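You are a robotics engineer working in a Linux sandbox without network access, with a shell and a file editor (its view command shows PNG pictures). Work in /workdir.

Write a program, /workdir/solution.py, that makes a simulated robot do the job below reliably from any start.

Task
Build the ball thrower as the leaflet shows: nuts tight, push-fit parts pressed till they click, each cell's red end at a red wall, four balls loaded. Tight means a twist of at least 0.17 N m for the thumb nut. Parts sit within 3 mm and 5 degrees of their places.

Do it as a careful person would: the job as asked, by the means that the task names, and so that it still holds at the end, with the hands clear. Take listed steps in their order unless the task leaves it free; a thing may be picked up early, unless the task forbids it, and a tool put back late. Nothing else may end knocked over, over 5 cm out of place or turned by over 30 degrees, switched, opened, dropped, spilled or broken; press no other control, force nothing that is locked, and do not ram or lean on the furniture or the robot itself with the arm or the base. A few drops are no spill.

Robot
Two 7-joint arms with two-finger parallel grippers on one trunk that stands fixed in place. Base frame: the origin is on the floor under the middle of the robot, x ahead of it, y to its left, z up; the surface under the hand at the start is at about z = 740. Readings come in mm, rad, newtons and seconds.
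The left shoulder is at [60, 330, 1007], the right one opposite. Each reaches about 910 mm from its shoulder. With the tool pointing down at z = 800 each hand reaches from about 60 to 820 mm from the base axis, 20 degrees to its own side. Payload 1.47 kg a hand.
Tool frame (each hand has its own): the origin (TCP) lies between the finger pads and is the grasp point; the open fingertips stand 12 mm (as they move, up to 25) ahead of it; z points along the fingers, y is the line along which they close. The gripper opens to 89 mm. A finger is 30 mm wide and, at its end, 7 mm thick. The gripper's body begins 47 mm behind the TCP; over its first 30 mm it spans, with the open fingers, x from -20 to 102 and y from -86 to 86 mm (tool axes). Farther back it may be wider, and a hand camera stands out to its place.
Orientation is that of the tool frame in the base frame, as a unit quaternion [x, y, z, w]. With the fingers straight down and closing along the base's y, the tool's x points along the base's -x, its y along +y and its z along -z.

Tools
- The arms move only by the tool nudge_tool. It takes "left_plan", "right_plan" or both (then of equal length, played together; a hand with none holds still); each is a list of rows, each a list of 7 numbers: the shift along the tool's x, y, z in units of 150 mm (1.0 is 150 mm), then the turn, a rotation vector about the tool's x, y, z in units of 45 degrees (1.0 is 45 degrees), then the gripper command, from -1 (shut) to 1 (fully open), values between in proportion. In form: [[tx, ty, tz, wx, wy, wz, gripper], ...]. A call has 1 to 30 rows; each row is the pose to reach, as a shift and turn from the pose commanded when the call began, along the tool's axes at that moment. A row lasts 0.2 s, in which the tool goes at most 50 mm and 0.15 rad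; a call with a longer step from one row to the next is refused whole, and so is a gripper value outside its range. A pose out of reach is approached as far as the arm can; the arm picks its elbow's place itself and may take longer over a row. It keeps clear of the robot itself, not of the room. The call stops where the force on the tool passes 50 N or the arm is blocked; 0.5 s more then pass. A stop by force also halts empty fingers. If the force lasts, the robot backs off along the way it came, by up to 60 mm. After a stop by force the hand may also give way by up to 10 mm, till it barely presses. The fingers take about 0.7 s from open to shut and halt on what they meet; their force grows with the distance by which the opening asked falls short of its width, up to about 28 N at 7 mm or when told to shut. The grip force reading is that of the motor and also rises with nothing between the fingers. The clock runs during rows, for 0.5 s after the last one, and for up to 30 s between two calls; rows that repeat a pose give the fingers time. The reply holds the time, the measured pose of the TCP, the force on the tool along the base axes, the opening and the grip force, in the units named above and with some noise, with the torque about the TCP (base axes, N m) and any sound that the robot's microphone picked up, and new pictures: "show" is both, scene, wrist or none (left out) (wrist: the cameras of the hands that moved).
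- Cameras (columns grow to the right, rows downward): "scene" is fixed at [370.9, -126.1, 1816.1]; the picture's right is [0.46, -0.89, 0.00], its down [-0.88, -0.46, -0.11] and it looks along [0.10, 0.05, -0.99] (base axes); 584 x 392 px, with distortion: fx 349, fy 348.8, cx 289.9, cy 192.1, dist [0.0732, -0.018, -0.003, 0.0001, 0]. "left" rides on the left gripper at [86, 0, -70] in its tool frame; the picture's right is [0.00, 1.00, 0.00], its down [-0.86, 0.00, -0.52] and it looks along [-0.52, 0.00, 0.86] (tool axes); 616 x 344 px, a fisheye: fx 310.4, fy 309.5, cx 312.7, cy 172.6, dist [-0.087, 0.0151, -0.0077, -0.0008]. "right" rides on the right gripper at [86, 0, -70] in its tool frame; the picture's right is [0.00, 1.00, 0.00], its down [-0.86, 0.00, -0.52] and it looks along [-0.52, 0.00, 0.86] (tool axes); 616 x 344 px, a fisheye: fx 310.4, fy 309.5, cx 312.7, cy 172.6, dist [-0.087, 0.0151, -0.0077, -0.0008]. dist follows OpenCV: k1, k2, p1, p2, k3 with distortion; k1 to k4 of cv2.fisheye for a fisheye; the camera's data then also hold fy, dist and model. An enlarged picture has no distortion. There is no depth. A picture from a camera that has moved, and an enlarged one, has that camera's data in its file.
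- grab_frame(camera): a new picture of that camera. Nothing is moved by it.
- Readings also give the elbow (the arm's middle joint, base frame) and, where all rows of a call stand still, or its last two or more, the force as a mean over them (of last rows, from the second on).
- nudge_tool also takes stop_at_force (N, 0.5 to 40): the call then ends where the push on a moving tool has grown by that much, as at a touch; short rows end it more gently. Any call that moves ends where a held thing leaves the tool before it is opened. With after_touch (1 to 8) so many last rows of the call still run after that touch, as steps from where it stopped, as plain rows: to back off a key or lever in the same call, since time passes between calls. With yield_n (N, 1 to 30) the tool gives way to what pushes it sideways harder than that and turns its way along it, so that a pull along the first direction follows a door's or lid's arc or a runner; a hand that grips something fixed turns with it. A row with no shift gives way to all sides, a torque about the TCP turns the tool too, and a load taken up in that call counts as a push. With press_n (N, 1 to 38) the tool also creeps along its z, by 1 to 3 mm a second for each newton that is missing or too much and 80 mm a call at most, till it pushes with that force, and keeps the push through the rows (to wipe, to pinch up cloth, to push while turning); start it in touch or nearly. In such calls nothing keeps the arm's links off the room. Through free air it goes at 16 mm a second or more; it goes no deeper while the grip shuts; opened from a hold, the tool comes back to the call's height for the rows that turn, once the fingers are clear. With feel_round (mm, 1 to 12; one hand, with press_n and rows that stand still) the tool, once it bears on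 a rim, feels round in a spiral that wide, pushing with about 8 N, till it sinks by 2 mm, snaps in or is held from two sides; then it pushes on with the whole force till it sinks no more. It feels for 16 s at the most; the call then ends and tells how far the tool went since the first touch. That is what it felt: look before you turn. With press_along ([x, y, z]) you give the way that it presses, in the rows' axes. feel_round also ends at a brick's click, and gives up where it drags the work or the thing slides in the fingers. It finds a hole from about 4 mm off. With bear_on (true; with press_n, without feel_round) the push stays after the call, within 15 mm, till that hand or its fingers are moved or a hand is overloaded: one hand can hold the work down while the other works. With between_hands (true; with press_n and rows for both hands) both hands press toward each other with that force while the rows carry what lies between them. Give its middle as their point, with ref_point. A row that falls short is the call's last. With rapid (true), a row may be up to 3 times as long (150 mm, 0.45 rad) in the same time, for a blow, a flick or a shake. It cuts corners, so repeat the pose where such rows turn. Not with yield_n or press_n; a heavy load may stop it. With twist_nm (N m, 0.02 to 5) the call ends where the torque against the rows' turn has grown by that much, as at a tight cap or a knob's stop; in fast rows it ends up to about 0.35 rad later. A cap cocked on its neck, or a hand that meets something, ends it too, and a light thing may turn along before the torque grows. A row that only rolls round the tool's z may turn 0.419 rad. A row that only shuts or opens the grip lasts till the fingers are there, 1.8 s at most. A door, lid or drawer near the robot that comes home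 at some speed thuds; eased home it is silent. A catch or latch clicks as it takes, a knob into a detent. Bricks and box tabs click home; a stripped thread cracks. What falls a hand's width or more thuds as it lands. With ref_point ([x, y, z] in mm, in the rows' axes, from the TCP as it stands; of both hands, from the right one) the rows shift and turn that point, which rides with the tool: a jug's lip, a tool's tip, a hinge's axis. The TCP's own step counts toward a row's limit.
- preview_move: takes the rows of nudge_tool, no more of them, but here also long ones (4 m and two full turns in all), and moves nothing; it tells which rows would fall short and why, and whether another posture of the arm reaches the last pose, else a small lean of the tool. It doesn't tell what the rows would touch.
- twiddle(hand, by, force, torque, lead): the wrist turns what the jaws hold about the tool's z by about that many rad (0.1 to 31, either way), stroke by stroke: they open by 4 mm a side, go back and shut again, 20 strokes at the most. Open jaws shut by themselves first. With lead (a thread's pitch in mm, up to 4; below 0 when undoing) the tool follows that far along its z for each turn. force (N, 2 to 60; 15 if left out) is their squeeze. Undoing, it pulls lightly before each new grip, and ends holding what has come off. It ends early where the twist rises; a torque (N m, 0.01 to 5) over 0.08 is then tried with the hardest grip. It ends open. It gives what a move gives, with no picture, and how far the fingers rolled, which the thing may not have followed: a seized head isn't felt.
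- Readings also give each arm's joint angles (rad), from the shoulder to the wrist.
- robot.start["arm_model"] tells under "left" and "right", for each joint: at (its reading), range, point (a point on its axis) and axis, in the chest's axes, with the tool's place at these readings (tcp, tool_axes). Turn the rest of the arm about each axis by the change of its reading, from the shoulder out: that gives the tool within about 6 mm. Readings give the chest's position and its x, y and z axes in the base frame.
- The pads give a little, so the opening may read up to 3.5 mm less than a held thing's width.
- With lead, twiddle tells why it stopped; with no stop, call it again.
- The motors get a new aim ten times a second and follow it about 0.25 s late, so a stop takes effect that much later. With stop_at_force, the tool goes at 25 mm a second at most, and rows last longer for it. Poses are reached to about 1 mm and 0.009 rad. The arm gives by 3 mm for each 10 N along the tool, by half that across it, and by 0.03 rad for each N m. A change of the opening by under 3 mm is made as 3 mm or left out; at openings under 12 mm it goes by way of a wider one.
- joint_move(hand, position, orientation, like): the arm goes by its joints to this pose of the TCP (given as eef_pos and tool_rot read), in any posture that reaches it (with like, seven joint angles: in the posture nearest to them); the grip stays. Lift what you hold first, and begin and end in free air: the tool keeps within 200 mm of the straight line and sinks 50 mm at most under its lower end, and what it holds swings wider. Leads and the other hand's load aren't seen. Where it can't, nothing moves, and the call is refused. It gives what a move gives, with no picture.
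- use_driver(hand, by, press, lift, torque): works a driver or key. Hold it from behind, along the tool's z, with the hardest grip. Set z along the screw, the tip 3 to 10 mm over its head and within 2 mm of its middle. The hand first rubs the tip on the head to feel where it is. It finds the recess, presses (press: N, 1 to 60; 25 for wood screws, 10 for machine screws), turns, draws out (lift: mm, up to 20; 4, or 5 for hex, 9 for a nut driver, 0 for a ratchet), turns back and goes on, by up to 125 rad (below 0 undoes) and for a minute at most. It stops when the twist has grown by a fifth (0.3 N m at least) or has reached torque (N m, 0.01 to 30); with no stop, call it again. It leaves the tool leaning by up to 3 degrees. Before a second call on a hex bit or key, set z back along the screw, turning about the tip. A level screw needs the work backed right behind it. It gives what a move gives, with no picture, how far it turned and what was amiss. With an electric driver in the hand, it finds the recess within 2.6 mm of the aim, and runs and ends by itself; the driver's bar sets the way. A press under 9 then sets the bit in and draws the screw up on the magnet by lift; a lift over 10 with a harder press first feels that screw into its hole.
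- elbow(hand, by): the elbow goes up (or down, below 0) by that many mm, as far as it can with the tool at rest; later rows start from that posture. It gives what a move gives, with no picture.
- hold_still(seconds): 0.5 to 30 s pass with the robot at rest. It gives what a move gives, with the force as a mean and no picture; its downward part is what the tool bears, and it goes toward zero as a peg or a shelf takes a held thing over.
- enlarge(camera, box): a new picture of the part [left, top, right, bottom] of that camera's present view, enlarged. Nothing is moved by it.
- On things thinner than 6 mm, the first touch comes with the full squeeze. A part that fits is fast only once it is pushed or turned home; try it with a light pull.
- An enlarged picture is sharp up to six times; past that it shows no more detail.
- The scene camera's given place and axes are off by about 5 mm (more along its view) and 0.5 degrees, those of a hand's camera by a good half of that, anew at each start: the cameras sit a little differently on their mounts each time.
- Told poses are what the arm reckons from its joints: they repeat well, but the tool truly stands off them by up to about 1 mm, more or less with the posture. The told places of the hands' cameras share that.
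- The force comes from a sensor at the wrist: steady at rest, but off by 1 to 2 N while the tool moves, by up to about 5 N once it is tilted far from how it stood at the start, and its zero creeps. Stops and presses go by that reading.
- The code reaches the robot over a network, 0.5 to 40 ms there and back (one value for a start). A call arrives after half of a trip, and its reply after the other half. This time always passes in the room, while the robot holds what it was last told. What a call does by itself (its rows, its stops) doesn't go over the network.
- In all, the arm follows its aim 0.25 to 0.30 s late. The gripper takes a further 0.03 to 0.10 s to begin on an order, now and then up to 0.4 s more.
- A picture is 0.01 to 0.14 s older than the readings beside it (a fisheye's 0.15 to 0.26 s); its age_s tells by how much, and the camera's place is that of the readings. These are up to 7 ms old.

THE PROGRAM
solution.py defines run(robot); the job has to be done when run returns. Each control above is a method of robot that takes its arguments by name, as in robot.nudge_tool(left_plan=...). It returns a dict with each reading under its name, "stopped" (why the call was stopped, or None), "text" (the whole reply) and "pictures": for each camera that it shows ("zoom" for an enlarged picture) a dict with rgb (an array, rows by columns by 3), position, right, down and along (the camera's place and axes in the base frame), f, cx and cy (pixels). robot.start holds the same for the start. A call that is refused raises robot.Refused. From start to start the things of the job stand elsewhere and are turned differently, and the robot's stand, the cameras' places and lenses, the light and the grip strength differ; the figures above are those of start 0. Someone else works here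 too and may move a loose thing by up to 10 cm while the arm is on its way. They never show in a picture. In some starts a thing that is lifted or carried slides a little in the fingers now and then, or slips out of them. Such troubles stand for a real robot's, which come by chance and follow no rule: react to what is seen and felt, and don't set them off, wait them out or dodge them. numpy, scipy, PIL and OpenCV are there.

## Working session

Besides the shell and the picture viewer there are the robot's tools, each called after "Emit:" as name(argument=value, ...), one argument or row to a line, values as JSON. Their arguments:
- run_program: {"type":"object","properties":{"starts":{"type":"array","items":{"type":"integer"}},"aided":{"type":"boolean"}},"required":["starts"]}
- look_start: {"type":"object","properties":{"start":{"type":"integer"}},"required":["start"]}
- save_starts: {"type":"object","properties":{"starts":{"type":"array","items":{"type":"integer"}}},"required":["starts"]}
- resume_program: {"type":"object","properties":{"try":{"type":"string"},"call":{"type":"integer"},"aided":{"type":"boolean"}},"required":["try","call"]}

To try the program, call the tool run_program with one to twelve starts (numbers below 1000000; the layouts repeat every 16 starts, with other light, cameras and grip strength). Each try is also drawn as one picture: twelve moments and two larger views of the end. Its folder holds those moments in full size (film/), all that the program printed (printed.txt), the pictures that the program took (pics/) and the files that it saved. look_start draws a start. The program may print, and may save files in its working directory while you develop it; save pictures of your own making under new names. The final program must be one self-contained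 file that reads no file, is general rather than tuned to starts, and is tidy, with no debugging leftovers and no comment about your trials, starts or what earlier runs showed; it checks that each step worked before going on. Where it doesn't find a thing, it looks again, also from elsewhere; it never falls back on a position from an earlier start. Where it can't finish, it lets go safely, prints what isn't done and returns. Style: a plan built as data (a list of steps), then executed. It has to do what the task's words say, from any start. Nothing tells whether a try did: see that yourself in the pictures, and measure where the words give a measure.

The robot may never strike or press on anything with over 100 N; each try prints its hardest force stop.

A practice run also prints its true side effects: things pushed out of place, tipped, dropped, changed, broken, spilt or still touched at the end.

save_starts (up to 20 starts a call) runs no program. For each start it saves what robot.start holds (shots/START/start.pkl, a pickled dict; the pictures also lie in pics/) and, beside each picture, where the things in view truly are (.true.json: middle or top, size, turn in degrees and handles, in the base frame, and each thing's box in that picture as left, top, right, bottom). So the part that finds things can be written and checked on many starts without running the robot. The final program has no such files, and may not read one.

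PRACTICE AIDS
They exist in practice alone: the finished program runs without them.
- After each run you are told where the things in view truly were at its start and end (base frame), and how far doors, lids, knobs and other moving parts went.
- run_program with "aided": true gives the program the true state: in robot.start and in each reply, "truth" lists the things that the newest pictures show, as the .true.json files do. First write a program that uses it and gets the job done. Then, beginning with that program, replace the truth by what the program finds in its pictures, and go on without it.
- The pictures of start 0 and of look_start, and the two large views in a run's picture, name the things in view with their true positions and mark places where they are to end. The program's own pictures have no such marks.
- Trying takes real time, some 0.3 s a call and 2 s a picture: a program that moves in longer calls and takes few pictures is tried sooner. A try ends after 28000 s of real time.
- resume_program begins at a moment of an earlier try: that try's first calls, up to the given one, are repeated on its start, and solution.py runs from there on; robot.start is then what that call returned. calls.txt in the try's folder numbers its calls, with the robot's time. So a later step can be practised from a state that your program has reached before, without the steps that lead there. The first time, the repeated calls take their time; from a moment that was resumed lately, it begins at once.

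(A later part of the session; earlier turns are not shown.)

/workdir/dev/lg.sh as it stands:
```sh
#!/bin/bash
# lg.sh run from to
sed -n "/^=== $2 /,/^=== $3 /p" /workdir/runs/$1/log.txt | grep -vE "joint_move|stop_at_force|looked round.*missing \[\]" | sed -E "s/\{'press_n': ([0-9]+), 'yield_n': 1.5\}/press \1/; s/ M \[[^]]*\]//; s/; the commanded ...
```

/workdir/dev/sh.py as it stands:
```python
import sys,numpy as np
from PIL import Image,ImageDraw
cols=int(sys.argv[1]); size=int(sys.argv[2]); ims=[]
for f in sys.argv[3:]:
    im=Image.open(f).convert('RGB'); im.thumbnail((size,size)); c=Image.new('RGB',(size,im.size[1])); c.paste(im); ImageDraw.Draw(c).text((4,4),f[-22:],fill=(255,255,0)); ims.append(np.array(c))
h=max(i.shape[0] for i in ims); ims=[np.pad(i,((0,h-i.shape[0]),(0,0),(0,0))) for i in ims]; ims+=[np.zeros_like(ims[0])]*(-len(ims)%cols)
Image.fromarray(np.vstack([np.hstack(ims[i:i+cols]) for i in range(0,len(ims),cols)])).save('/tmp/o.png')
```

```bash
cd /workdir; dev/lg.sh 025_start1 0 99 170 | grep -vE "base \[|twist_nm|inspect fitted|press 1 " | head -230
```

```text
=== 0 left motor after call 73 t=73.7 real 131
 gauged right level 748.7 mount [1.45 0.31 0.31]
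 gauged left level 748.5 mount [-0.89 -0.79 -0.71]
 plan left cost 3.8 lean 0 direct True from [-168.92 5.47 0.01] up [-0. 0. 1.] cpu 0.4
 #87 [108.2] looked round left eye [-100.89 -49. 175.68] missing ['knob'] cpu 0.1 level 748.6
 #88 located motor [-169.33 6.14 0.27] flat True sup 0.63
 [113.0] picked w 24.1 in hand vs plan [ 0.69 0. -0.1 -0.03 -0.46 -0.17] sup 0.60
 #93 load moved [-0.11 -0.08 -0.04 0.01 0.04 0. ] sup [0.59] w 24.1
 pressed to [ 0.56 -0.94 -0. 0.01 -0.06 0. ]
 inserted True clicked False off [ 0.56 -0.94 -0. 0.01 -0.06 0. ]
=== 1 right motor after call 99 t=124.9 real 200
 plan left cost 4.1 lean 0 direct True from [-228.56 5.18 0.04] up [-0. -0. 1.] cpu 0.2
 #101 [129.3] looked round left eye [-142.43 -7.17 175.98] missing ['knob'] cpu 0.0 level 748.6
 #102 located motor [-228.92 6.69 0.21] flat True sup 0.56
 [134.5] picked w 24.1 in hand vs plan [ 0.05 0.35 0.27 0.24 -0.27 -0.01] sup 0.60
 #106 [136.0] {} F [-0.1 -0.1 0.3] w 0.0 |  5 (left hand): the held thing left the tool
PRINT right motor: the left hand did not arrive ( 5 (left hand): the held thing left the tool
 #109 identify motor at [-226.16 26.41 0.1 ] up [ 0. -0. 1.] sup 0.59 match 0.83 flat True sure True cpu 1.0
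 #108 [139.3] looked round left eye [-122.26 -42.89 237.48] missing ['knob'] cpu 1.3 level 748.6
 plan left cost 4.4 lean 0 direct True from [-226.16 26.41 0.1 ] up [ 0. -0. 1.] cpu 0.8
 #111 [144.9] looked round left eye [-141.55 47.31 175.78] missing ['knob'] cpu 0.0 level 748.6
 #112 located motor [-225.92 27.15 0.2 ] flat True sup 0.56
 [149.7] picked w 24.1 in hand vs plan [-0.29 0.19 -1.01 0.1 0.25 -0.23] sup 0.62
 #117 load moved [-0.17 -0.05 -0.18 0.19 0.08 -0. ] sup [0.61] w 24.1
 touch at [-0.09 -0.7 11.43 -0.06 -0.42 -0. ]
 #120 [159.5] press 7 F [-1.7 1.6 5.9] w 24.1 | 
 pressed to [ 0.01 -0.61 0.03 0.19 -0.47 -0.11]
 pressed to [-0.8 -1.49 0.23 0.08 -0.5 -0. ]
 inserted True clicked False off [-0.8 -1.49 0.23 0.08 -0.5 -0. ]
=== 2 left spacer after call 124 t=163.9 real 272
 plan left cost 3.3 lean 0 direct True from [-224.17 -58.41 -0.3 ] up [-0. -0. 1.] cpu 0.2
 #126 [168.5] looked round left eye [-153.48 -108.08 140.18] missing ['knob'] cpu 0.0 level 748.6
 #127 located spacer [-224.96 -57.03 -0.04] flat True sup 0.56
 [171.8] picked w 15.0 in hand vs plan [ 0.78 -0.24 -0.33 -0.52 -0.18 0.02] sup 0.42
 #132 load moved [ 0.64 0.37 0.05 -0.5 0. -0. ] sup [0.53, 0.49] w 15.0
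 pressed to [-0.27 0.5 -0.18 -0.03 -0.07 -0. ]
 inserted True clicked False off [-0.27 0.5 -0.18 -0.03 -0.07 -0. ]
=== 3 right spacer after call 138 t=185.3 real 310
 plan left cost 3.6 lean 0 direct True from [-169.32 -59.98 -0.14] up [-0. -0. 1.] cpu 0.1
 #140 [189.6] looked round left eye [-101.34 -116.47 140.28] missing ['knob'] cpu 0.1 level 748.6
 #141 located spacer [-170.14 -59.02 0.08] flat True sup 0.63
 [193.1] picked w 15.0 in hand vs plan [-1.03 -0.02 -0.71 -0.19 0.12 -0.26] sup 0.49
 #146 load moved [ 0.04 -0.06 -0.02 -0.28 -0. 0. ] sup [0.54] w 15.0
 pressed to [ 0.53 -0.27 -0.2 0.01 -0.21 0. ]
 inserted True clicked False off [ 0.53 -0.27 -0.2 0.01 -0.21 0. ]
=== 4 clamp plate after call 152 t=207.4 real 351
PRINT clamp plate: neither hand can take the clamp plate to its seat
 #154 [210.9] looked round left eye [ 22.95 53.23 300.14] missing ['clamp plate', 'knob'] cpu 0.1 level 748.6
 #157 identify knob at [-215.09 262.26 9.5 ] up [ 1. 0. -0.] sup 0.19 match 0.80 flat True sure False cpu 0.8
 #156 [213.8] looked round left eye [-157.85 10.85 283.67] missing ['clamp plate', 'knob'] cpu 1.0 level 748.6
 #162 identify clamp plate at [172.02 36.25 8.92] up [-0. 0.01 1. ] sup 0.81 match 0.88 flat False sure True cpu 3.7
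 #163 identify knob at [257.22 76.5 16.94] up [-0. -0. -1.] sup 0.51 match 0.82 flat True sure True cpu 0.8
 plan right cost 4.9 lean 0 direct True from [172.02 36.25 8.92] up [-0. 0.01 1. ] cpu 0.0
 #166 located clamp plate [171.53 35.13 9.55] flat False sup 0.38
 [237.5] picked w 42.2 in hand vs plan [ 0.44 0.58 -0.76 -0.55 -0.05 -0.08] sup 0.81
 #171 load moved [-1.12 -0.44 0.04 -0.16 -0.08 0.02] sup [0.73, 0.73] w 42.2
 touch at [ 0.73 0.08 -0.39 0.07 -0.13 0.01]
 pressed to [ 0.73 0.08 -0.69 0.07 -0.29 0.01]
 inserted True clicked False off [ 0.73 0.08 -0.69 0.07 -0.29 0.01]
=== 5 left thumb nut after call 177 t=251.6 real 422
 plan left cost 3.3 lean 0 direct True from [-349.48 -59.18 -0.14] up [ 0. -0. 1.] cpu 0.2
 #182 located thumb nut [-350.23 -58.44 0.24] flat True sup 0.71
 [264.3] picked w 24.5 in hand vs plan [ 0.52 0.24 -0.56 0.07 0.34 0. ] sup 0.69
 #187 load moved [ 0.08 -0.39 -0. 0.22 -0.03 -0. ] sup [0.68] w 24.5
 touch at [-0.02 -1.01 6.24 -0.02 0.12 -0. ]
 pressed to [ 0.09 -0.81 6.24 -0.42 0.2 -0. ]
 inserted True clicked False off [ 0.09 -0.81 6.24 -0.42 0.2 -0. ]
=== 6 right thumb nut after call 254 t=363.5 real 647
 plan left cost 3.6 lean 0 direct True from [-286.76 -52.66 -0.06] up [-0. -0. 1.] cpu 0.1
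 #258 located thumb nut [-287.95 -51.29 0.31] flat True sup 0.72
 [376.4] picked w 24.1 in hand vs plan [0.38 0.08 0.03 0.08 0.19 0.12] sup 0.70
 #263 load moved [-0.19 -0.14 -0.09 -0.36 -0.08 0.02] sup [0.69] w 24.1
 touch at [ 0.23 0.14 6.22 -0.19 0.07 0.25]
 pressed to [ 0.24 0.24 6.22 -0.19 0.07 0.25]
 inserted True clicked False off [ 0.24 0.24 6.22 -0.19 0.07 0.25]
=== 7 left flywheel after call 333 t=482.9 real 876
 plan right cost 5.1 lean 0 direct True from [336.28 159.38 -0.03] up [ 0. -0. 1.] cpu 0.3
 #336 located flywheel [333.25 159.17 20.88] flat True sup 0.54
 [491.5] picked w 47.9 in hand vs plan [-0.87 -0.13 1.33 0.09 -0.08 0.69] sup 0.57
 #341 load moved [ 0.27 -0.16 0.09 0.02 -0.04 0.47] sup [0.61] w 47.6
 touch at [-0.08 0.69 13.58 0.09 0.14 -0.04]
 #344 [502.8] press 7 F [ 0.4 -0.9 -0.2] w 56.1 | 
 pressed to [0.22 0.19 4.38 0.04 0.03 0. ]
 #345 [504.7] press 22 F [-1.7 -2.9 18.9] w 56.1 | heard: snap
 pressed to [-0.08 0.69 -2.92 -0.28 -0.45 -0. ]
 pressed to [ 1.42 -0.31 -2.82 -0.81 -0.24 -0.04]
 inserted True clicked True off [ 1.42 -0.31 -2.82 -0.81 -0.24 -0.04]
=== 8 right flywheel after call 349 t=509.1 real 934
 plan right cost 5.2 lean 10 direct True from [246.51 160.55 -0.16] up [ 0. -0. 1.] cpu 0.1
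 #352 located flywheel [243.86 159.98 -0.37] flat True sup 0.56
 [518.5] picked w 47.6 in hand vs plan [-0.17 -0.21 -1.57 -0.18 -0.04 -0.3 ] sup 0.46
 #357 load moved [-0.3 -0.03 0.05 0.07 -0.05 0.37] sup [0.49] w 47.6
 touch at [ 0.04 0.49 -0.75 -0.01 0.07 0. ]
 #360 [530.0] press 22 F [-1.5 -2.2 20.3] w 55.8 | heard: snap
 pressed to [-0.57 1.19 -2.65 0.2 -0.37 0.24]
 pressed to [ 0.74 -0.21 -2.65 -0.23 -0.21 0.17]
 inserted True clicked True off [ 0.74 -0.21 -2.65 -0.23 -0.21 0.17]
=== 9 front cell after call 364 t=534.4 real 989
 plan left cost 11.8 lean 20 direct True from [329.71 -49.34 8.9 ] up [-1. -0. 0.] cpu 9.2
 #370 located cell [329.42 -49.44 8.86] flat True sup 0.79
 [559.3] picked w 18.0 in hand vs plan [-0.02 -0.03 0.39 -0.1 -0.25 0.02] sup 0.49
 #374 [561.9] {} F [ 0.1 -0.1 0.1] w 0.0 |  10 (left hand): the held thing left the tool
PRINT front cell: the left hand did not arrive ( 10 (left hand): the held thing left the tool
 #379 identify cell at [173.11 92.54 8.77] up [ 1. 0. -0.] sup 0.61 match 0.95 flat True sure True cpu 0.7
 plan left cost 11.8 lean 20 direct True from [173.11 92.54 8.77] up [ 1. 0. -0.] cpu 8.5
 #384 located cell [170.97 91.77 8.93] flat True sup 0.82
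 [594.4] picked w 18.4 in hand vs plan [-1.34 0.27 0.67 1.45 -0.56 -0.18] sup 0.36
 #389 load moved [-0.01 -0.46 0.08 0.21 -0.15 -2.16] sup [0.63] w 18.4
 touch at [-5.39 -0.35 15.45 0.47 9.02 0.01]
 touch at [ 0.11 -0.03 6.45 0.05 0.05 0.22]
 #395 [608.9] press 22 F [-5.1 1.6 21.4] w 18.0 | heard: snap
 pressed to [ 0.31 -0.53 -0.05 0.55 -0.31 0.14]
 pressed to [-0.92 -2.22 0.05 0.39 0.29 -0.22]
 inserted True clicked True off [-0.92 -2.22 0.05 0.39 0.29 -0.22]
=== 10 back cell after call 399 t=613.3 real 1127
 plan right cost 8.2 lean 15 direct True from [331.19 -1.24 9.14] up [-1. -0. -0.] cpu 0.4
 #404 located cell [330.57 -1.25 8.5 ] flat True sup 0.71
 [626.2] picked w 18.4 in hand vs plan [-0.57 0.14 -0.57 0.63 -0.38 0. ] sup 0.51
 #409 load moved [-0.28 0.15 0.07 0.03 -0.08 -0.05] sup [0.55] w 18.4
 touch at [ 3.95 -0.26 16.71 -0.3 8.83 2.29]
 touch at [-1.05 -0.23 6.01 0.32 0.29 0.09]
 #415 [641.6] press 22 F [-2.9 -1.7 18.6] w 18.4 | heard: snap
 pressed to [-1.26 -0.82 -0.49 -1.15 0.28 0.08]
 pressed to [-1.16 -0.83 -0.29 -0.25 0.21 -0. ]
 inserted True clicked True off [-1.16 -0.83 -0.29 -0.25 0.21 -0. ]
=== 11 control board after call 419 t=646.0 real 1199
 plan right cost 5.3 lean 0 direct True from [256.87 20.61 -0.1 ] up [-0. 0. 1.] cpu 0.2
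 #422 located control board [257.74 20.11 -0.57] flat False sup 0.45
 [654.9] picked w 29.9 in hand vs plan [ 0.19 0.35 -1.1 -0.3 0.09 -0.41] sup 0.48
 #427 load moved [ 0.16 -0.17 -0.01 0.28 0.01 0.17] sup [0.47] w 29.9
 touch at [-0.11 0.57 3.93 -0.31 0.01 -0.14]
 #430 [663.6] press 7 F [-1.4 -1.4 6.3] w 29.9 | 
 pressed to [-0. 1.17 4.03 -0.31 -0.15 -0.14]
 #431 [667.0] {'press_n': 22, 'feel_round': 2} F [ 1. -0.5 0.7] w 29.9 | : [-1.0, -1.6, -5.9] / heard: snap /  7 (right hand): it sank and bears again, or is held from tw
 pressed to [ 1.79 -0.04 -1.77 0.1 -0.56 0.51]
 pressed to [ 1.79 -0.04 -1.77 0.1 -0.56 0.51]
 inserted True clicked True off [ 1.79 -0.04 -1.77 0.1 -0.56 0.51]
=== 12 knob after call 435 t=671.4 real 1250
PRINT knob: neither hand can take the knob to its seat
 #438 identify knob at [256.18 80.96 -0.16] up [-0. -0. 1.] sup 0.52 match 0.82 flat True sure True cpu 0.9
 plan right cost 4.4 lean 0 direct True from [256.18 80.96 -0.16] up [-0. -0. 1.] cpu 0.1
 #441 located knob [255.48 80.49 -0.23] flat True sup 0.51
 [683.3] picked w 18.7 in hand vs plan [-0.02 -0.01 -0.38 0.05 -0.03 0.43] sup 0.51
 #446 load moved [-0.74 0.42 0.68 -0.2 -0.45 -0. ] sup [0.5, 0.56] w 18.7
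 touch at [ 0.07 0.22 0.22 0.48 -0.23 0. ]
 #449 [692.7] press 22 F [-2.2 -1.6 20.2] w 18.7 | heard: snap
 pressed to [ 0.47 -0.28 -1.08 -0.57 0.33 -0. ]
 pressed to [ 0.96 -1.58 -1.28 -0.33 0.09 0.16]
 inserted True clicked True off [ 0.96 -1.58 -1.28 -0.33 0.09 0.16]
=== 13 servo after call 453 t=697.1 real 1305
 plan right cost 5.2 lean 10 direct True from [245.23 -47.98 -0.05] up [0. 0. 1.] cpu 0.0
 #456 located servo [245.23 -48.88 -0.14] flat True sup 0.56
 [704.4] picked w 11.9 in hand vs plan [-0.11 0.17 0.08 -0.21 -0.31 0.49] sup 0.49
 #461 load moved [-0.74 -0.16 0.11 -0.14 -0.02 -0.54] sup [0.5, 0.53] w 11.9
 touch at [-0.06 -0.66 6.33 -0.03 0.14 0.26]
 #464 [713.6] press 7 F [-0.7 -0.2 5.7] w 11.9 | 
 pressed to [-0.56 -0.66 0.63 -0.26 -0.26 0.08]
 #465 [715.5] press 22 F [-1. -0.7 19.9] w 11.9 | heard: snap
 pressed to [-0.26 -0.66 -0.77 -0.65 -0.35 -0.2 ]
 pressed to [ 0.14 -0.96 -0.67 -0.08 -0.43 -0.15]
 inserted True clicked True off [ 0.14 -0.96 -0.67 -0.08 -0.43 -0.15]
=== 14 feeder after call 469 t=720.0 real 1360
 plan left cost 4.4 lean 0 direct True from [-177.56 87.64 0.01] up [ 0. -0. 1.] cpu 0.1
 #474 located feeder [-177.01 88.91 0.64] flat True sup 0.66
 [734.2] picked w 54.1 in hand vs plan [ 0.64 0.24 -1.11 0.22 0.1 0.15] sup 0.63
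 #479 load moved [-0.14 0.15 -0.12 0.01 -0.14 0.1 ] sup [0.65] w 54.1
 touch at [ 0.1 0.66 1.95 -0.25 0.24 -0.04]
 pressed to [-0.01 0.46 1.95 -0.17 0.32 -0.04]
 inserted True clicked False off [-0.01 0.46 1.95 -0.17 0.32 -0.04]
 #490 [758.0] press 30 F [-0.1 0.8 27.6] w 42.2 | heard: snap
=== 15 tube after call 493 t=760.8 real 1444
 plan left cost 6.8 lean 20 direct True from [-85.35 171.79 0.06] up [ 0. -0. 1.] cpu 0.2
 #496 located tube [-84.1 171.76 0.48] flat True sup 0.74
 [768.4] picked w 56.8 in hand vs plan [ 0.44 0.43 -0.54 -0.01 0.02 -0.38] sup 0.63
 #501 load moved [ 0.06 -0.5 -0.1 -0.03 -0.05 0.02] sup [0.67] w 56.8
 touch at [ 0.73 -0.25 2.04 -0.16 -0.29 0.22]
 pressed to [ 0.83 -0.25 2.04 -0.16 -0.29 0.22]
 inserted True clicked False off [ 0.83 -0.25 2.04 -0.16 -0.29 0.22]
 #512 [791.9] press 30 F [-0.8 1.3 28.2] w 44.5 | heard: snap
=== 16 first ball after call 515 t=794.6 real 1509
 #517 tube left eye [ -1.97 -160.16 279.38] green [ 0.02 -0.05 0.04 0.06]
 plan left cost 4.3 lean 0 direct True from [-320.66 91.56 19.59] up [-0. 0. 1.] cpu 0.2
 #520 located ball [-320.74 93.29 19.89] flat True sup 0.90
 [806.7] picked w 33.3 in hand vs plan [-2.71 -0.19 -0.39 0.02 -0.16 -0.13] sup 0.50
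 #525 load moved [-3.24 0.37 2.19 0.21 -0.91 -0.28] sup [0.45, 0.55] w 33.3
 #527 [814.6] {} F [0. 0.4 0. ] w 48.3 | heard: thud
 #530 tube left eye [ -1.97 -160.16 279.38] green [0.81 0.07 0. 0.01]
=== 17 second ball after call 530 t=819.3 real 1549
 plan left cost 4.3 lean 0 direct True from [-250.84 93.58 18.38] up [0. 0. 1.] cpu 0.1
 #533 located ball [-250.18 93.61 20.21] flat True sup 0.92
 [827.7] picked w 32.3 in hand vs plan [-0.83 -0.3 0.32 -0.29 -0.09 -1.57] sup 0.52
 #538 load moved [-0.34 -0.17 0.1 -0.32 -0. 0.56] sup [0.47] w 32.3
 #540 [834.7] {} F [0. 0.2 0.1] w 48.3 | heard: thud
 #543 tube left eye [ -1.97 -160.16 279.38] green [0.72 0.52 0.03 0. ]
=== 18 third ball after call 543 t=839.4 real 1585
 plan left cost 5.1 lean 0 direct True from [-320.97 161.97 18.42] up [-0. -0. 1.] cpu 0.1
 #546 located ball [-319.59 163.62 19.88] flat True sup 0.89
 [848.8] picked w 32.3 in hand vs plan [-0.57 -0.17 -0.36 0.07 0.09 -0.19] sup 0.47
 #551 load moved [-1.27 0.13 -4.67 0.14 -0.4 -0.17] sup [0.34, 0.7] w 32.0
 #556 tube left eye [ -1.97 -160.16 279.38] green [0.66 0.44 0.35 0.02]
=== 19 fourth ball after call 556 t=862.0 real 1626
 plan left cost 5.3 lean 0 direct True from [-250.44 161.24 19.39] up [-0. 0. 1.] cpu 0.0
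 #559 located ball [-249.98 163.54 20.22] flat True sup 0.91
 [870.6] picked w 33.3 in hand vs plan [-1.24 -0.32 -0.01 -0.31 -0.09 -0.7 ] sup 0.46
 #564 load moved [-0.2 -0.31 0.15 -0.44 -0. 0.77] sup [0.45] w 33.3
 #569 tube left eye [ -1.97 -160.16 279.38] green [0.64 0.44 0.31 0.2 ]
PRINT The thrower is built and loaded.
END 886.9 real 1667 cpu 77
```

View /workdir/runs/025_start1/film.png

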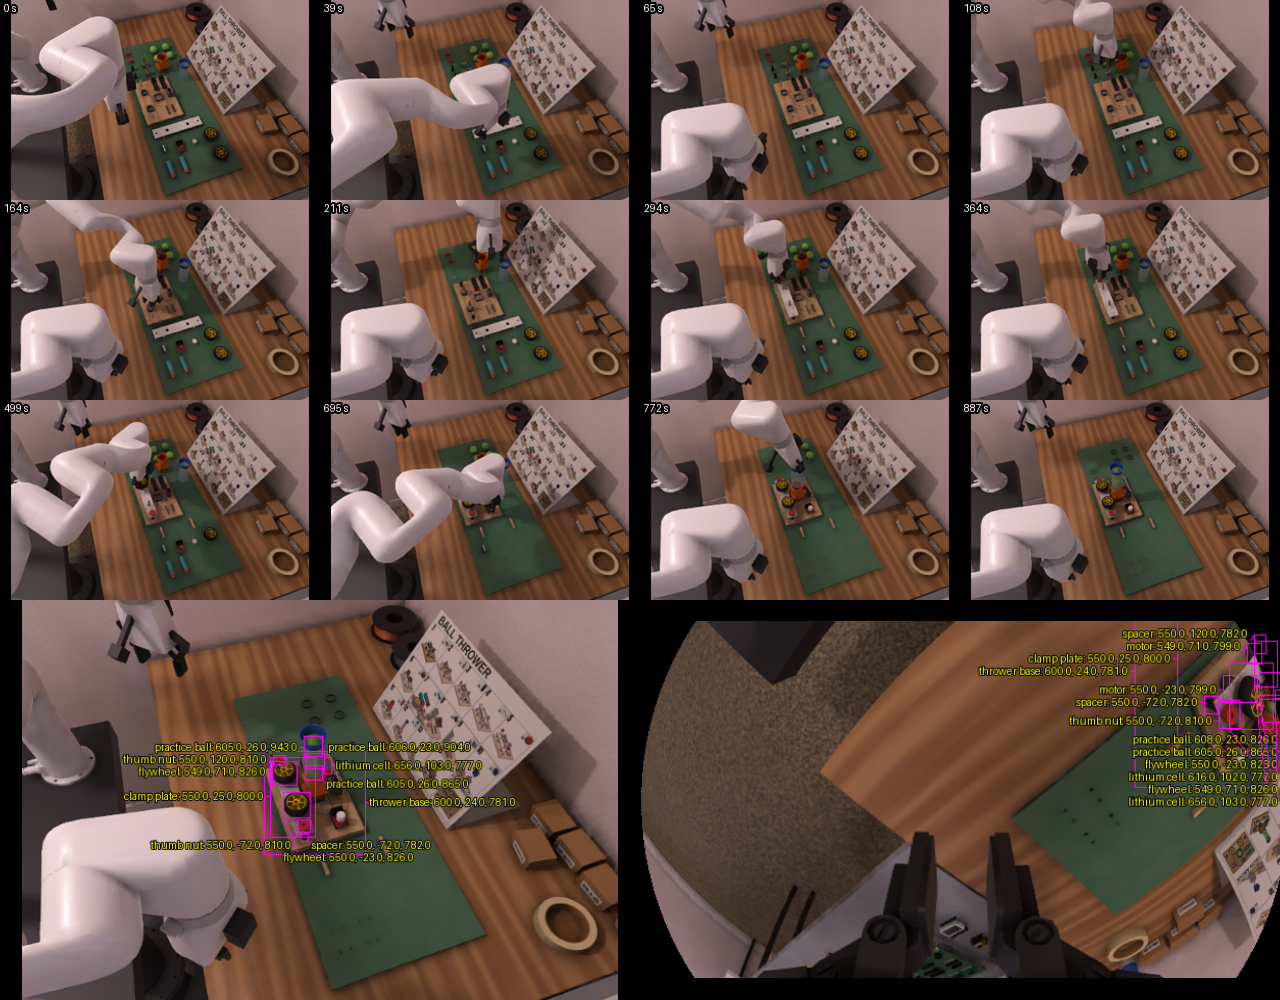

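```bash
cd /workdir; sed -n '1,/^=== 0 /p' runs/025_start1/log.txt | grep -v joint_move | cut -c1-170; ls runs/025_start1/o0[0-7]*
```

```text
   #7 identify base at [606.27  24.36 748.21] up [0. 0. 1.] sup 0.53 match 0.82 flat True sure True cpu 0.8
   #8 identify clamp plate at [101.79 367.67 -13.11] up [0.06 0.03 1.  ] sup 0.46 match 0.65 flat False sure False cpu 1.5
   #9 identify feeder at [-175.18   84.74    0.01] up [ 0. -0.  1.] sup 0.58 match 0.95 flat True sure True cpu 0.5
   #10 identify tube at [-85.07 164.82   0.06] up [ 0. -0.  1.] sup 0.75 match 0.75 flat True sure True cpu 0.3
   #11 identify ball at [-319.89   84.82   19.59] up [-0.  0.  1.] sup 0.78 match 0.94 flat True sure True cpu 0.2
   #12 identify ball at [-320.83  155.22   18.42] up [-0. -0.  1.] sup 0.82 match 0.95 flat False sure True cpu 0.2
   #13 identify ball at [-250.05  154.75   19.39] up [-0.  0.  1.] sup 0.80 match 0.95 flat True sure True cpu 0.2
   #14 identify motor at [-169.86    4.93    0.01] up [-0.  0.  1.] sup 0.54 match 0.82 flat True sure True cpu 0.3
   #15 identify motor at [-229.6     4.87    0.04] up [-0. -0.  1.] sup 0.49 match 0.89 flat True sure True cpu 0.3
   #16 identify thumb nut at [-289.83  -55.13   -0.06] up [-0. -0.  1.] sup 0.76 match 0.98 flat True sure True cpu 0.2
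   #17 identify knob at [ 22.53 260.61   0.01] up [0. 0. 1.] sup 0.09 match 0.72 flat True sure False cpu 0.2
   #18 identify knob at [ 72.88 263.84   0.01] up [ 0. -0.  1.] sup 0.18 match 0.72 flat True sure False cpu 0.2
   #19 identify knob at [-68.67 259.52  -0.05] up [ 0. -0.  1.] sup 0.15 match 0.55 flat True sure False cpu 0.2
   #20 identify spacer at [-224.96  -60.05   -0.3 ] up [-0. -0.  1.] sup 0.58 match 0.94 flat True sure True cpu 0.2
   #21 identify spacer at [-169.96  -60.12   -0.14] up [-0. -0.  1.] sup 0.78 match 0.89 flat True sure True cpu 0.2
  #6 [12.6] looked round left eye [ 25.94  56.   335.95] missing ['flywheel', 'ball', 'cell', 'control board', 'servo', 'thumb nut', 'knob'] cpu 8.9 level 748.2
   #24 identify ball at [-250.48   86.55   18.38] up [0. 0. 1.] sup 0.90 match 0.95 flat False sure True cpu 0.2
   #25 identify thumb nut at [-349.91  -53.62   -0.14] up [ 0. -0.  1.] sup 0.77 match 0.98 flat True sure True cpu 0.2
   #26 identify knob at [-150.98  260.78    0.04] up [-0.  0.  1.] sup 0.19 match 0.76 flat True sure False cpu 0.2
   #27 identify knob at [-152.21  274.63    0.05] up [-0.01  0.    1.  ] sup 0.20 match 0.76 flat True sure False cpu 0.2
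   #28 identify knob at [-220.    259.84    0.  ] up [ 0. -0.  1.] sup 0.07 match 0.80 flat True sure False cpu 0.2
  #23 [24.5] looked round left eye [-147.2     2.75  318.31] missing ['flywheel', 'cell', 'control board', 'servo', 'knob'] cpu 1.7 level 748.2
   #32 identify flywheel at [248.77 153.65  -0.16] up [ 0. -0.  1.] sup 0.49 match 0.79 flat True sure True cpu 0.3
   #33 identify flywheel at [338.94 152.27  -0.03] up [ 0. -0.  1.] sup 0.51 match 0.79 flat True sure True cpu 0.3
   #34 identify cell at [330.51  -2.79   9.14] up [-1. -0. -0.] sup 0.74 match 0.93 flat True sure True cpu 0.5
   #35 identify cell at [329.61 -57.78   8.9 ] up [-1. -0.  0.] sup 0.67 match 0.93 flat True sure True cpu 0.5
   #36 identify control board at [256.18  13.39  -0.1 ] up [-0.  0.  1.] sup 0.56 match 0.89 flat True sure True cpu 0.6
   #37 identify servo at [244.76 -56.24  -0.05] up [0. 0. 1.] sup 0.55 match 0.93 flat True sure True cpu 0.6
   #38 identify knob at [160.26  42.6    0.  ] up [-0. -0.  1.] sup 0.12 match 0.93 flat True sure False cpu 0.2
   #39 identify knob at [160.26  42.33   0.  ] up [-0. -0.  1.] sup 0.12 match 0.93 flat True sure False cpu 0.2
   #40 identify knob at [161.14  95.96   0.  ] up [-0. -0.  1.] sup 0.13 match 0.88 flat True sure False cpu 0.2
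  #31 [31.9] looked round right eye [149.05  -1.41 316.93] missing ['knob'] cpu 4.6 level 748.2
   #43 identify knob at [168.18  41.86   0.  ] up [0. 0. 1.] sup 0.00 match 0.92 flat True sure False cpu 0.2
   #44 identify knob at [168.    41.84   0.  ] up [0. 0. 1.] sup 0.00 match 0.92 flat True sure False cpu 0.2
   #45 identify knob at [159.24  18.52   0.  ] up [-0.  0.  1.] sup 0.05 match 0.92 flat True sure False cpu 0.2
  #42 [39.4] looked round right eye [167.84 -69.04 252.02] missing ['knob'] cpu 0.9 level 748.2
   #50 identify knob at [161.35  19.54   0.  ] up [-0.  0.  1.] sup 0.03 match 0.88 flat True sure False cpu 0.2
   #51 identify knob at [161.25   1.52  -0.03] up [0. 0. 1.] sup 0.05 match 0.89 flat True sure False cpu 0.2
   #52 identify knob at [161.46  99.7   -0.03] up [-0.  0.  1.] sup 0.04 match 0.86 flat True sure False cpu 0.2
  #49 [47.8] looked round left eye [ 62.85 -87.02 252.01] missing ['knob'] cpu 0.9 level 748.2
  #54 [51.7] looked round left eye [-168.92  -65.89  252.22] missing ['knob'] cpu 0.1 level 748.2
   #59 identify knob at [182.83  55.45  -0.  ] up [-0.  0.  1.] sup 0.05 match 0.92 flat True sure False cpu 0.2
   #60 identify knob at [180.98  57.23  -0.33] up [-0.07  0.13  0.99] sup 0.13 match 0.93 flat False sure False cpu 0.2
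   #61 identify knob at [183.1   71.06   0.01] up [-0. -0.  1.] sup 0.08 match 0.92 flat True sure False cpu 0.2
  #58 [59.5] looked round right eye [230.91 139.03 265.68] missing ['knob'] cpu 0.9 level 748.2
   #66 identify knob at [164.12  67.88  -0.04] up [-0. -0.  1.] sup 0.05 match 0.91 flat True sure False cpu 0.2
   #67 identify knob at [163.77  68.8    0.  ] up [-0.  0.  1.] sup 0.04 match 0.89 flat True sure False cpu 0.2
   #68 identify knob at [164.21  68.8    0.01] up [-0. -0.  1.] sup 0.05 match 0.90 flat True sure False cpu 0.2
  #65 [69.6] looked round left eye [ 20.   144.46 265.35] missing ['knob'] cpu 0.8 level 748.2
   #71 identify knob at [-229.85  262.47   -0.02] up [ 0. -0.  1.] sup 0.12 match 0.85 flat True sure False cpu 0.2
   #72 identify knob at [-168.49  262.99   -0.05] up [ 0. -0.  1.] sup 0.14 match 0.69 flat True sure False cpu 0.2
   #73 identify knob at [-229.76  262.54   -0.04] up [ 0. -0.  1.] sup 0.12 match 0.86 flat True sure False cpu 0.2
  #70 [73.7] looked round left eye [-222.67  143.93  265.85] missing ['knob'] cpu 0.9 level 748.2
=== 0 left motor after call 73 t=73.7 real 131
runs/025_start1/o007_base.jpg
runs/025_start1/o008_plate.jpg
runs/025_start1/o009_feeder.jpg
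runs/025_start1/o010_tube.jpg
runs/025_start1/o011_ball.jpg
runs/025_start1/o012_ball.jpg
runs/025_start1/o013_ball.jpg
runs/025_start1/o014_motor.jpg
runs/025_start1/o015_motor.jpg
runs/025_start1/o016_nut.jpg
runs/025_start1/o017_knob.jpg
runs/025_start1/o018_knob.jpg
runs/025_start1/o019_knob.jpg
runs/025_start1/o020_spacer.jpg
runs/025_start1/o021_spacer.jpg
runs/025_start1/o024_ball.jpg
runs/025_start1/o025_nut.jpg
runs/025_start1/o026_knob.jpg
runs/025_start1/o027_knob.jpg
runs/025_start1/o028_knob.jpg
runs/025_start1/o032_flywheel.jpg
runs/025_start1/o033_flywheel.jpg
runs/025_start1/o034_cell.jpg
runs/025_start1/o035_cell.jpg
runs/025_start1/o036_board.jpg
runs/025_start1/o037_servo.jpg
runs/025_start1/o038_knob.jpg
runs/025_start1/o039_knob.jpg
runs/025_start1/o040_knob.jpg
runs/025_start1/o043_knob.jpg
runs/025_start1/o044_knob.jpg
runs/025_start1/o045_knob.jpg
runs/025_start1/o050_knob.jpg
runs/025_start1/o051_knob.jpg
runs/025_start1/o052_knob.jpg
runs/025_start1/o059_knob.jpg
runs/025_start1/o060_knob.jpg
runs/025_start1/o061_knob.jpg
runs/025_start1/o066_knob.jpg
runs/025_start1/o067_knob.jpg
runs/025_start1/o068_knob.jpg
runs/025_start1/o071_knob.jpg
runs/025_start1/o072_knob.jpg
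runs/025_start1/o073_knob.jpg
```

```bash
cd /workdir; sed -n '1,/^=== 0 /p' runs/025_start4/log.txt | grep -v joint_move | cut -c1-170;  dev/lg.sh 025_start4 0 99 150 | grep -vE "base \[|twist_nm|inspect fitted|press 1 |located|picked|pressed to" | head -230
```

```text
   #7 identify base at [612.34 -90.39 747.52] up [ 0. -0.  1.] sup 0.52 match 0.83 flat True sure True cpu 0.8
   #8 identify clamp plate at [170.    35.23  10.47] up [-0.    0.01  1.  ] sup 0.88 match 0.86 flat False sure True cpu 1.5
   #9 identify feeder at [-174.89   85.05   -0.61] up [0.01 0.   1.  ] sup 0.61 match 0.96 flat True sure True cpu 2.0
   #10 identify tube at [-85.07 164.87  -0.07] up [ 0.   -0.01  1.  ] sup 0.67 match 0.83 flat True sure True cpu 0.3
   #11 identify ball at [-320.06  154.94   17.7 ] up [-0.  0.  1.] sup 0.92 match 0.95 flat False sure True cpu 0.1
   #12 identify ball at [-250.22  155.16   17.91] up [0. 0. 1.] sup 0.91 match 0.93 flat False sure True cpu 0.1
   #13 identify motor at [ 87.39 242.88  -0.01] up [0. 0. 1.] sup 0.11 match 0.24 flat True sure False cpu 0.3
   #14 identify servo at [245.96 -54.77   0.06] up [ 0. -0.  1.] sup 0.51 match 0.92 flat True sure True cpu 0.7
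   #15 identify knob at [153.52 253.59  -0.02] up [ 0. -0.  1.] sup 0.07 match 0.69 flat True sure False cpu 0.2
   #16 identify knob at [128.78 249.95   0.01] up [-0. -0.  1.] sup 0.11 match 0.63 flat True sure False cpu 0.2
   #17 identify knob at [  8.33 281.42  -7.47] up [ 0.03 -0.07  1.  ] sup 0.23 match 0.80 flat False sure False cpu 0.2
   #18 identify spacer at [228.91 169.21   0.05] up [-0. -0.  1.] sup 0.21 match 0.73 flat True sure False cpu 0.2
   #19 identify spacer at [228.92 169.3    0.  ] up [-0. -0.  1.] sup 0.23 match 0.74 flat True sure False cpu 0.2
  #6 [8.2] looked round right eye [-81.2  -17.59 314.67] missing ['flywheel', 'ball', 'cell', 'control board', 'motor', 'thumb nut', 'knob', 'spacer'] cpu 10.2 level 747.
   #23 identify ball at [-250.24   84.36   20.11] up [ 0. -0.  1.] sup 0.84 match 0.95 flat True sure True cpu 0.2
   #24 identify ball at [-320.35   84.62   19.78] up [-0.  0.  1.] sup 0.90 match 0.96 flat True sure True cpu 0.2
   #25 identify motor at [-230.11    3.67    2.91] up [-0. -0.  1.] sup 0.66 match 0.78 flat False sure True cpu 0.3
   #26 identify motor at [-170.37    3.37    2.83] up [-0. -0.  1.] sup 0.61 match 0.89 flat False sure True cpu 0.3
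   #27 identify thumb nut at [-290.6   -55.83    1.94] up [-0.  0.  1.] sup 0.71 match 0.97 flat False sure True cpu 0.2
   #28 identify thumb nut at [-351.34  -55.68    0.4 ] up [-0.  0.  1.] sup 0.57 match 0.97 flat True sure True cpu 0.2
   #29 identify knob at [ 21.67 261.3    0.01] up [-0.  0.  1.] sup 0.12 match 0.78 flat True sure False cpu 0.2
   #30 identify knob at [ 25.45 258.44  -0.01] up [0. 0. 1.] sup 0.15 match 0.73 flat True sure False cpu 0.2
   #31 identify spacer at [-225.85  -61.35    0.16] up [-0.   -0.01  1.  ] sup 0.71 match 0.70 flat True sure True cpu 0.2
  #22 [24.8] looked round left eye [-175.18  -30.49  321.38] missing ['flywheel', 'cell', 'control board', 'knob', 'spacer'] cpu 3.0 level 747.5
   #35 identify flywheel at [244.42 154.76  -0.28] up [ 0. -0.  1.] sup 0.47 match 0.81 flat True sure True cpu 0.3
   #36 identify flywheel at [334.81 155.06  -0.12] up [-0. -0.  1.] sup 0.49 match 0.77 flat True sure True cpu 0.3
   #37 identify cell at [329.57   0.18   9.2 ] up [-1. -0.  0.] sup 0.75 match 0.93 flat True sure True cpu 0.5
   #38 identify cell at [329.75 -54.8    9.16] up [-1. -0.  0.] sup 0.72 match 0.93 flat True sure True cpu 0.5
   #39 identify control board at [254.79  14.98   0.02] up [-0. -0.  1.] sup 0.56 match 0.86 flat True sure True cpu 0.5
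   #40 identify knob at [254.77  76.91   0.  ] up [-0.01 -0.    1.  ] sup 0.48 match 0.85 flat True sure True cpu 0.2
  #34 [33.8] looked round right eye [145.95   4.7  314.59] missing ['spacer'] cpu 3.2 level 747.5
  #42 [40.0] looked round right eye [159.71 -44.58 248.67] missing ['spacer'] cpu 0.1 level 747.5
  #44 [43.2] looked round right eye [-64.98 -83.97 249.07] missing ['spacer'] cpu 0.1 level 747.5
   #49 identify spacer at [-170.55  -61.1     0.12] up [-0.01 -0.    1.  ] sup 0.55 match 0.74 flat True sure True cpu 0.2
  #48 [50.8] looked round left eye [-189.28  -93.41  254.29] missing [] cpu 0.3 level 747.5
=== 0 left motor after call 49 t=50.8 real 101
=== 0 left motor after call 49 t=50.8 real 101
 gauged right level 748.1 mount [-0.33 -0.28 3.58]
 gauged left level 749.4 mount [ 1.48 2.93 -1.31]
 plan left cost 4.2 lean 0 direct True from [-229.9 2.51 2.91] up [-0. -0. 1.] cpu 0.5
 #69 load moved [-0.02 0.15 -0.25 -0. 0.12 -0.01] sup [0.51] w 24.0
 touch at [ 0.47 -0.42 12.26 -0.04 -0.1 -0. ]
 #72 [97.5] press 7 F [ 1.8 -1.8 -0.3] w 24.0 | 
 inserted True clicked False off [-0.09 -1.39 1.16 -0.35 0.16 -0.11]
=== 1 right motor after call 76 t=102.0 real 160
 plan right cost 4.2 lean 0 direct True from [-169.86 3.17 2.83] up [-0. -0. 1.] cpu 0.3
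 #86 load moved [ 0.27 0.47 0.16 0.06 -0.05 0.02] sup [0.55] w 24.0
 inserted True clicked False off [-0.85 0. -0.42 0.01 -0.13 0. ]
=== 2 left spacer after call 92 t=131.1 real 206
 plan left cost 3.5 lean 0 direct True from [-223.72 -60.5 0.16] up [-0. -0.01 1. ] cpu 0.3
 #102 load moved [ 0.14 -0.1 0.11 -0.24 -0.03 0.01] sup [0.59] w 14.8
 inserted True clicked False off [-0.33 0.11 0.08 -0.24 0.04 0. ]
=== 3 right spacer after call 108 t=157.9 real 254
 plan right cost 3.8 lean 0 direct True from [-169.3 -61.62 0.12] up [-0.01 -0. 1. ] cpu 0.1
 #118 load moved [-0.8 -0.08 -1.39 0.73 -0.07 -0. ] sup [0.47, 0.52] w 13.9
 inserted True clicked False off [-0.07 0.01 -1.11 -0.2 -0.15 0.15]
=== 4 clamp plate after call 124 t=187.4 real 302
 plan right cost 4.5 lean 0 direct True from [172.44 36.56 10.47] up [-0. 0.01 1. ] cpu 0.0
 #132 load moved [-0.75 0.2 -0.27 -0.13 0.01 0.02] sup [0.79, 0.81] w 42.0
 touch at [ 0.16 1. 15.82 -0.3 -0.1 -0.08]
 #135 [208.5] press 7 F [-3.4 -1. 7.4] w 42.0 | 
 inserted True clicked False off [ 0.05 -0.5 0.92 -0.57 0.62 -0.24]
=== 5 left thumb nut after call 139 t=212.9 real 348
 plan left cost 3.5 lean 0 direct True from [-349.09 -55.44 0.4 ] up [-0. 0. 1.] cpu 0.2
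 #149 load moved [-0.31 -0.67 0.04 -0.63 -0.04 0.01] sup [0.66, 0.68] w 24.8
 touch at [ 0.34 0.02 6.28 0.34 0.2 -0. ]
 inserted True clicked False off [ 0.34 0.02 6.28 0.34 0.2 -0. ]
=== 6 right thumb nut after call 216 t=325.3 real 566
 plan right cost 5.8 lean 10 direct True from [-288.13 -54.8 1.94] up [-0. 0. 1.] cpu 0.9
 #227 load moved [-0.38 0.18 0.14 -0.15 0.07 0.05] sup [0.63] w 24.5
 touch at [ 0.2 -0.05 5.3 0.48 0.15 0.08]
 inserted True clicked False off [ 0.2 -0.05 5.3 0.44 0.03 0.12]
=== 7 left flywheel after call 294 t=447.7 real 816
 plan right cost 5.3 lean 10 direct True from [247.2 159.21 -0.28] up [ 0. -0. 1.] cpu 0.2
 #302 load moved [-0.46 0.06 0.23 -0.1 -0.03 0.66] sup [0.42] w 47.3
 #305 [468.2] press 22 F [-1.1 -2.7 19.9] w 55.9 | heard: snap
 inserted True clicked True off [ 1.15 -0.6 -2.6 -0.84 -0.36 -0.1 ]
=== 8 right flywheel after call 309 t=472.7 real 866
 plan right cost 5.3 lean 10 direct True from [337.43 161.55 -0.12] up [-0. -0. 1.] cpu 0.0
 #317 load moved [ 0.06 -0.16 0.04 -0.13 -0.04 0.13] sup [0.48] w 47.3
 #320 [494.1] press 22 F [-1.4 -1.9 20.2] w 55.6 | heard: snap
 inserted True clicked True off [ 1.47 -0.29 -3.13 -0.04 -0.06 -0.02]
=== 9 front cell after call 324 t=498.5 real 921
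 plan right cost 6.8 lean 10 direct True from [334.09 -48.72 9.16] up [-1. -0. 0.] cpu 2.5
 #332 load moved [ 0.02 -0.21 0.02 0.01 -0.11 -0.01] sup [0.59] w 18.4
 touch at [ 5.98 -0.3 17.09 0.11 8.91 -0.07]
 touch at [ 0.41 0.51 5.19 -0.07 -0.18 0.38]
 #338 [525.9] press 22 F [-3. -1.9 19.4] w 18.4 | heard: snap
 inserted True clicked True off [ 0.86 -0.41 -1.21 -0.18 0.06 0.06]
=== 10 back cell after call 342 t=530.4 real 994
 plan right cost 5.0 lean 0 direct True from [333.47 5.54 9.2 ] up [-1. -0. 0.] cpu 0.1
 #350 load moved [-0.28 -0.08 0.01 0. -0.18 -0.06] sup [0.54] w 18.4
 touch at [ 3.2 0.47 16.66 0.05 8.85 -0.36]
 touch at [-1.94 -0.02 5.16 -0.09 0.33 0.22]
 #356 [554.9] press 22 F [-3.1 -1.4 19.4] w 18.4 | heard: snap
 inserted True clicked True off [-1.71 -1.33 -1.14 -0.33 0.24 0.22]
=== 11 control board after call 360 t=559.3 real 1058
 plan right cost 5.1 lean 0 direct True from [257.82 19.98 0.02] up [-0. -0. 1.] cpu 0.2
 #368 load moved [-0.08 -0.35 0.01 -0.35 0.02 -0.21] sup [0.33] w 29.2
 touch at [ 0.59 0.16 3.7 0.1 -0.02 0.02]
 #371 [576.9] press 7 F [-0.6 -1.3 6.2] w 29.2 | 
 #372 [578.9] press 22 F [-3. -1. 21.6] w 28.1 | heard: snap
 inserted True clicked True off [ 0.98 -1.67 0.5 -0.54 -0.21 0.35]
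=== 12 knob after call 376 t=583.3 real 1112
 plan right cost 4.3 lean 0 direct True from [256.99 83.82 0. ] up [-0.01 -0. 1. ] cpu 0.1
 #384 load moved [ 0.2 -0.11 0.17 -0.17 -0.07 -0.01] sup [0.47] w 18.9
 touch at [-0.61 -0.11 0.67 0.26 0.09 -0. ]
 #387 [600.4] press 22 F [-3.9 -1.1 20.9] w 18.4 | heard: snap
 inserted True clicked True off [-0.1 -1.84 -0.83 -0.48 0.31 -0.09]
=== 13 servo after call 391 t=604.8 real 1160
 plan right cost 3.8 lean 0 direct True from [248.7 -45.32 0.06] up [ 0. -0. 1.] cpu 0.0
 #399 load moved [-2. 0.11 1.4 -0.51 -0.48 -0.53] sup [0.38, 0.46] w 12.1
 touch at [ 0.18 -0.32 6.58 -0.12 -0.03 0. ]
 #402 [621.0] press 7 F [-1.5 -1.2 6.4] w 12.1 | 
 #403 [624.7] {'press_n': 22, 'feel_round': 2} F [0.3 0.4 0.5] w 12.1 | : [-0.6, -0.8, -7.7] / heard: snap /  7 (right hand): it sank and bears again,
 inserted True clicked True off [ 1.26 -0.77 -1.42 -0.59 -0.36 0.33]
=== 14 feeder after call 407 t=629.1 real 1219
 plan left cost 5.9 lean 10 direct True from [-174.53 88.01 -0.61] up [0.01 0. 1. ] cpu 0.1
 #417 load moved [ 0.16 -0.21 -0.17 0.22 0.09 0.3 ] sup [0.56] w 54.1
 touch at [0.32 0.14 2.34 0.26 0.15 0.03]
 inserted True clicked False off [-0.09 -0.24 2.44 0.5 0.24 0.05]
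 #430 [673.8] press 30 F [-0.7 0.9 26.5] w 46.1 | heard: snap
=== 15 tube after call 433 t=676.5 real 1305
 plan right cost 10.9 lean 30 direct False from [-86.27 169.73 -0.07] up [ 0. -0.01 1. ] cpu 0.2
 #441 load moved [-0.12 0.45 -0.18 -0.05 -0.02 0.06] sup [0.51] w 57.1
 plan right cost 4.8 lean 0 direct True from [297.61 122.31 -0.84] up [0. 0. 1.] cpu 0.0
 #452 load moved [-0.09 -0.12 0.16 0.14 0.1 0.06] sup [0.65] w 56.8
 touch at [ 0.01 0.48 1.01 0.2 -0.16 0. ]
 inserted True clicked False off [-0.09 0.49 1.01 0.2 -0.16 0. ]
 #463 [726.4] press 30 F [-2.7 -1.2 29.4] w 46.8 | heard: snap
=== 16 first ball after call 466 t=729.2 real 1409
 #468 tube right eye [ -7.64 -160. 279.38] green [-0.08 -0.1 0.01 0.02]
 plan left cost 7.2 lean 10 direct True from [-320.84 84.75 19.78] up [-0. 0. 1.] cpu 1.0
 #478 load moved [-2. 0.95 1.59 -0.68 -0.71 0.83] sup [0.48, 0.54] w 33.2
 #480 [753.8] {} F [-0.4 0.6 0.5] w 47.6 | heard: thud
 #485 tube right eye [ -7.64 -160. 279.38] green [ 0.34 0.04 0. -0.01]
=== 17 second ball after call 485 t=765.5 real 1467
 plan left cost 7.5 lean 10 direct True from [-253.25 83.41 20.11] up [ 0. -0. 1.] cpu 0.7
 #495 load moved [-0.35 0.37 0.17 -0.15 -0. 0.3 ] sup [0.51] w 33.2
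 #497 [786.7] {} F [-0.1 0.6 0.8] w 47.6 | heard: thud
 #502 tube right eye [ -7.64 -160. 279.38] green [ 0.38 0.6 0.02 -0.01]
=== 18 third ball after call 502 t=798.5 real 1513
 plan left cost 7.6 lean 10 direct True from [-324.62 152.56 17.7 ] up [-0. 0. 1.] cpu 0.5
 #512 load moved [-0.08 0.9 0.13 -0.33 -0. 0.65] sup [0.52, 0.51] w 33.2
 #519 tube right eye [ -7.64 -160. 279.38] green [0.41 0.51 0.45 0.02]
=== 19 fourth ball after call 519 t=831.4 real 1563
 plan left cost 7.8 lean 10 direct True from [-254.2 154.22 17.91] up [0. 0. 1.] cpu 0.3
 #529 load moved [-0.57 0.14 0.03 -0.32 -0. 0.63] sup [0.56] w 33.2
 #536 tube right eye [ -7.64 -160. 279.38] green [0.41 0.49 0.4 0.21]
PRINT The thrower is built and loaded.
END 867.5 real 1617 cpu 50
```

```bash
cd /workdir; grep -h -B3 -A4 "held thing left the tool" runs/021_start*/log.txt runs/020_start*/log.txt 2>/dev/null | grep -v "press_n" | grep -E "picked|held thing|identify" | cut -c1-200 | head -30; python3 dev/sh.py 4 400 runs/025_start1/o163_knob.jpg runs/025_start1/o438_knob.jpg runs/025_start1/o441_locate.jpg runs/025_start1/o453_inspect.jpg runs/025_start1/o008_plate.jpg runs/025_start1/o166_locate.jpg runs/025_start1/o379_cell.jpg runs/025_start1/o422_locate.jpg
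```

```text
  [90.0] picked w 24.3 in hand vs plan [ 0.49  0.09  0.47 -0.01  0.07  0.2 ] sup 0.61
     #75 [91.5]  {} p [503.8 136.1 845.8] F [-0.1  0.8 -0.3] M [-0.12 -0.02  0.  ] w 0.0 | stopped in row 5 (left hand): the held thing left the tool; the commanded pose is now the measured one
PRINT right motor: the left hand did not arrive (stopped in row 5 (left hand): the held thing left the tool; the commanded pose is now the measured one)
   #78 identify motor at [-193.6     3.82    0.13] up [ 0. -0.  1.] sup 0.64 match 0.82 flat True sure True cpu 1.1
  [352.6] picked w 24.3 in hand vs plan [ 1.23  0.42  0.43  0.02 -0.09  0.03] sup 0.53
     #171 [354.2]  {} p [617.8 327.  827.6] F [-0.5  0.   1.1] M [-0.03 -0.09  0.01] w 0.0 | stopped in row 5 (left hand): the held thing left the tool; the commanded pose is now the measured one
PRINT left thumb nut: the left hand did not arrive (stopped in row 5 (left hand): the held thing left the tool; the commanded pose is now the measured one)
   #174 identify thumb nut at [-316.95  -67.87    0.4 ] up [0. 0. 1.] sup 0.65 match 0.97 flat True sure True cpu 0.9
  [702.2] picked w 18.4 in hand vs plan [ 0.37  0.59  0.19 -0.77  0.12 -0.27] sup 0.43
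     #377 [703.4]  {} p [ 576.7 -261.8  834.1] F [0.2 1.1 0.8] M [-0.13  0.01  0.  ] w 0.0 | stopped in row 4 (right hand): the held thing left the tool; the commanded pose is now the measured one
PRINT front cell: the right hand did not arrive (stopped in row 4 (right hand): the held thing left the tool; the commanded pose is now the measured one)
   #380 identify cell at [339.18 -49.68  10.55] up [ 1.   -0.    0.09] sup 0.69 match 0.96 flat False sure True cpu 0.7
```

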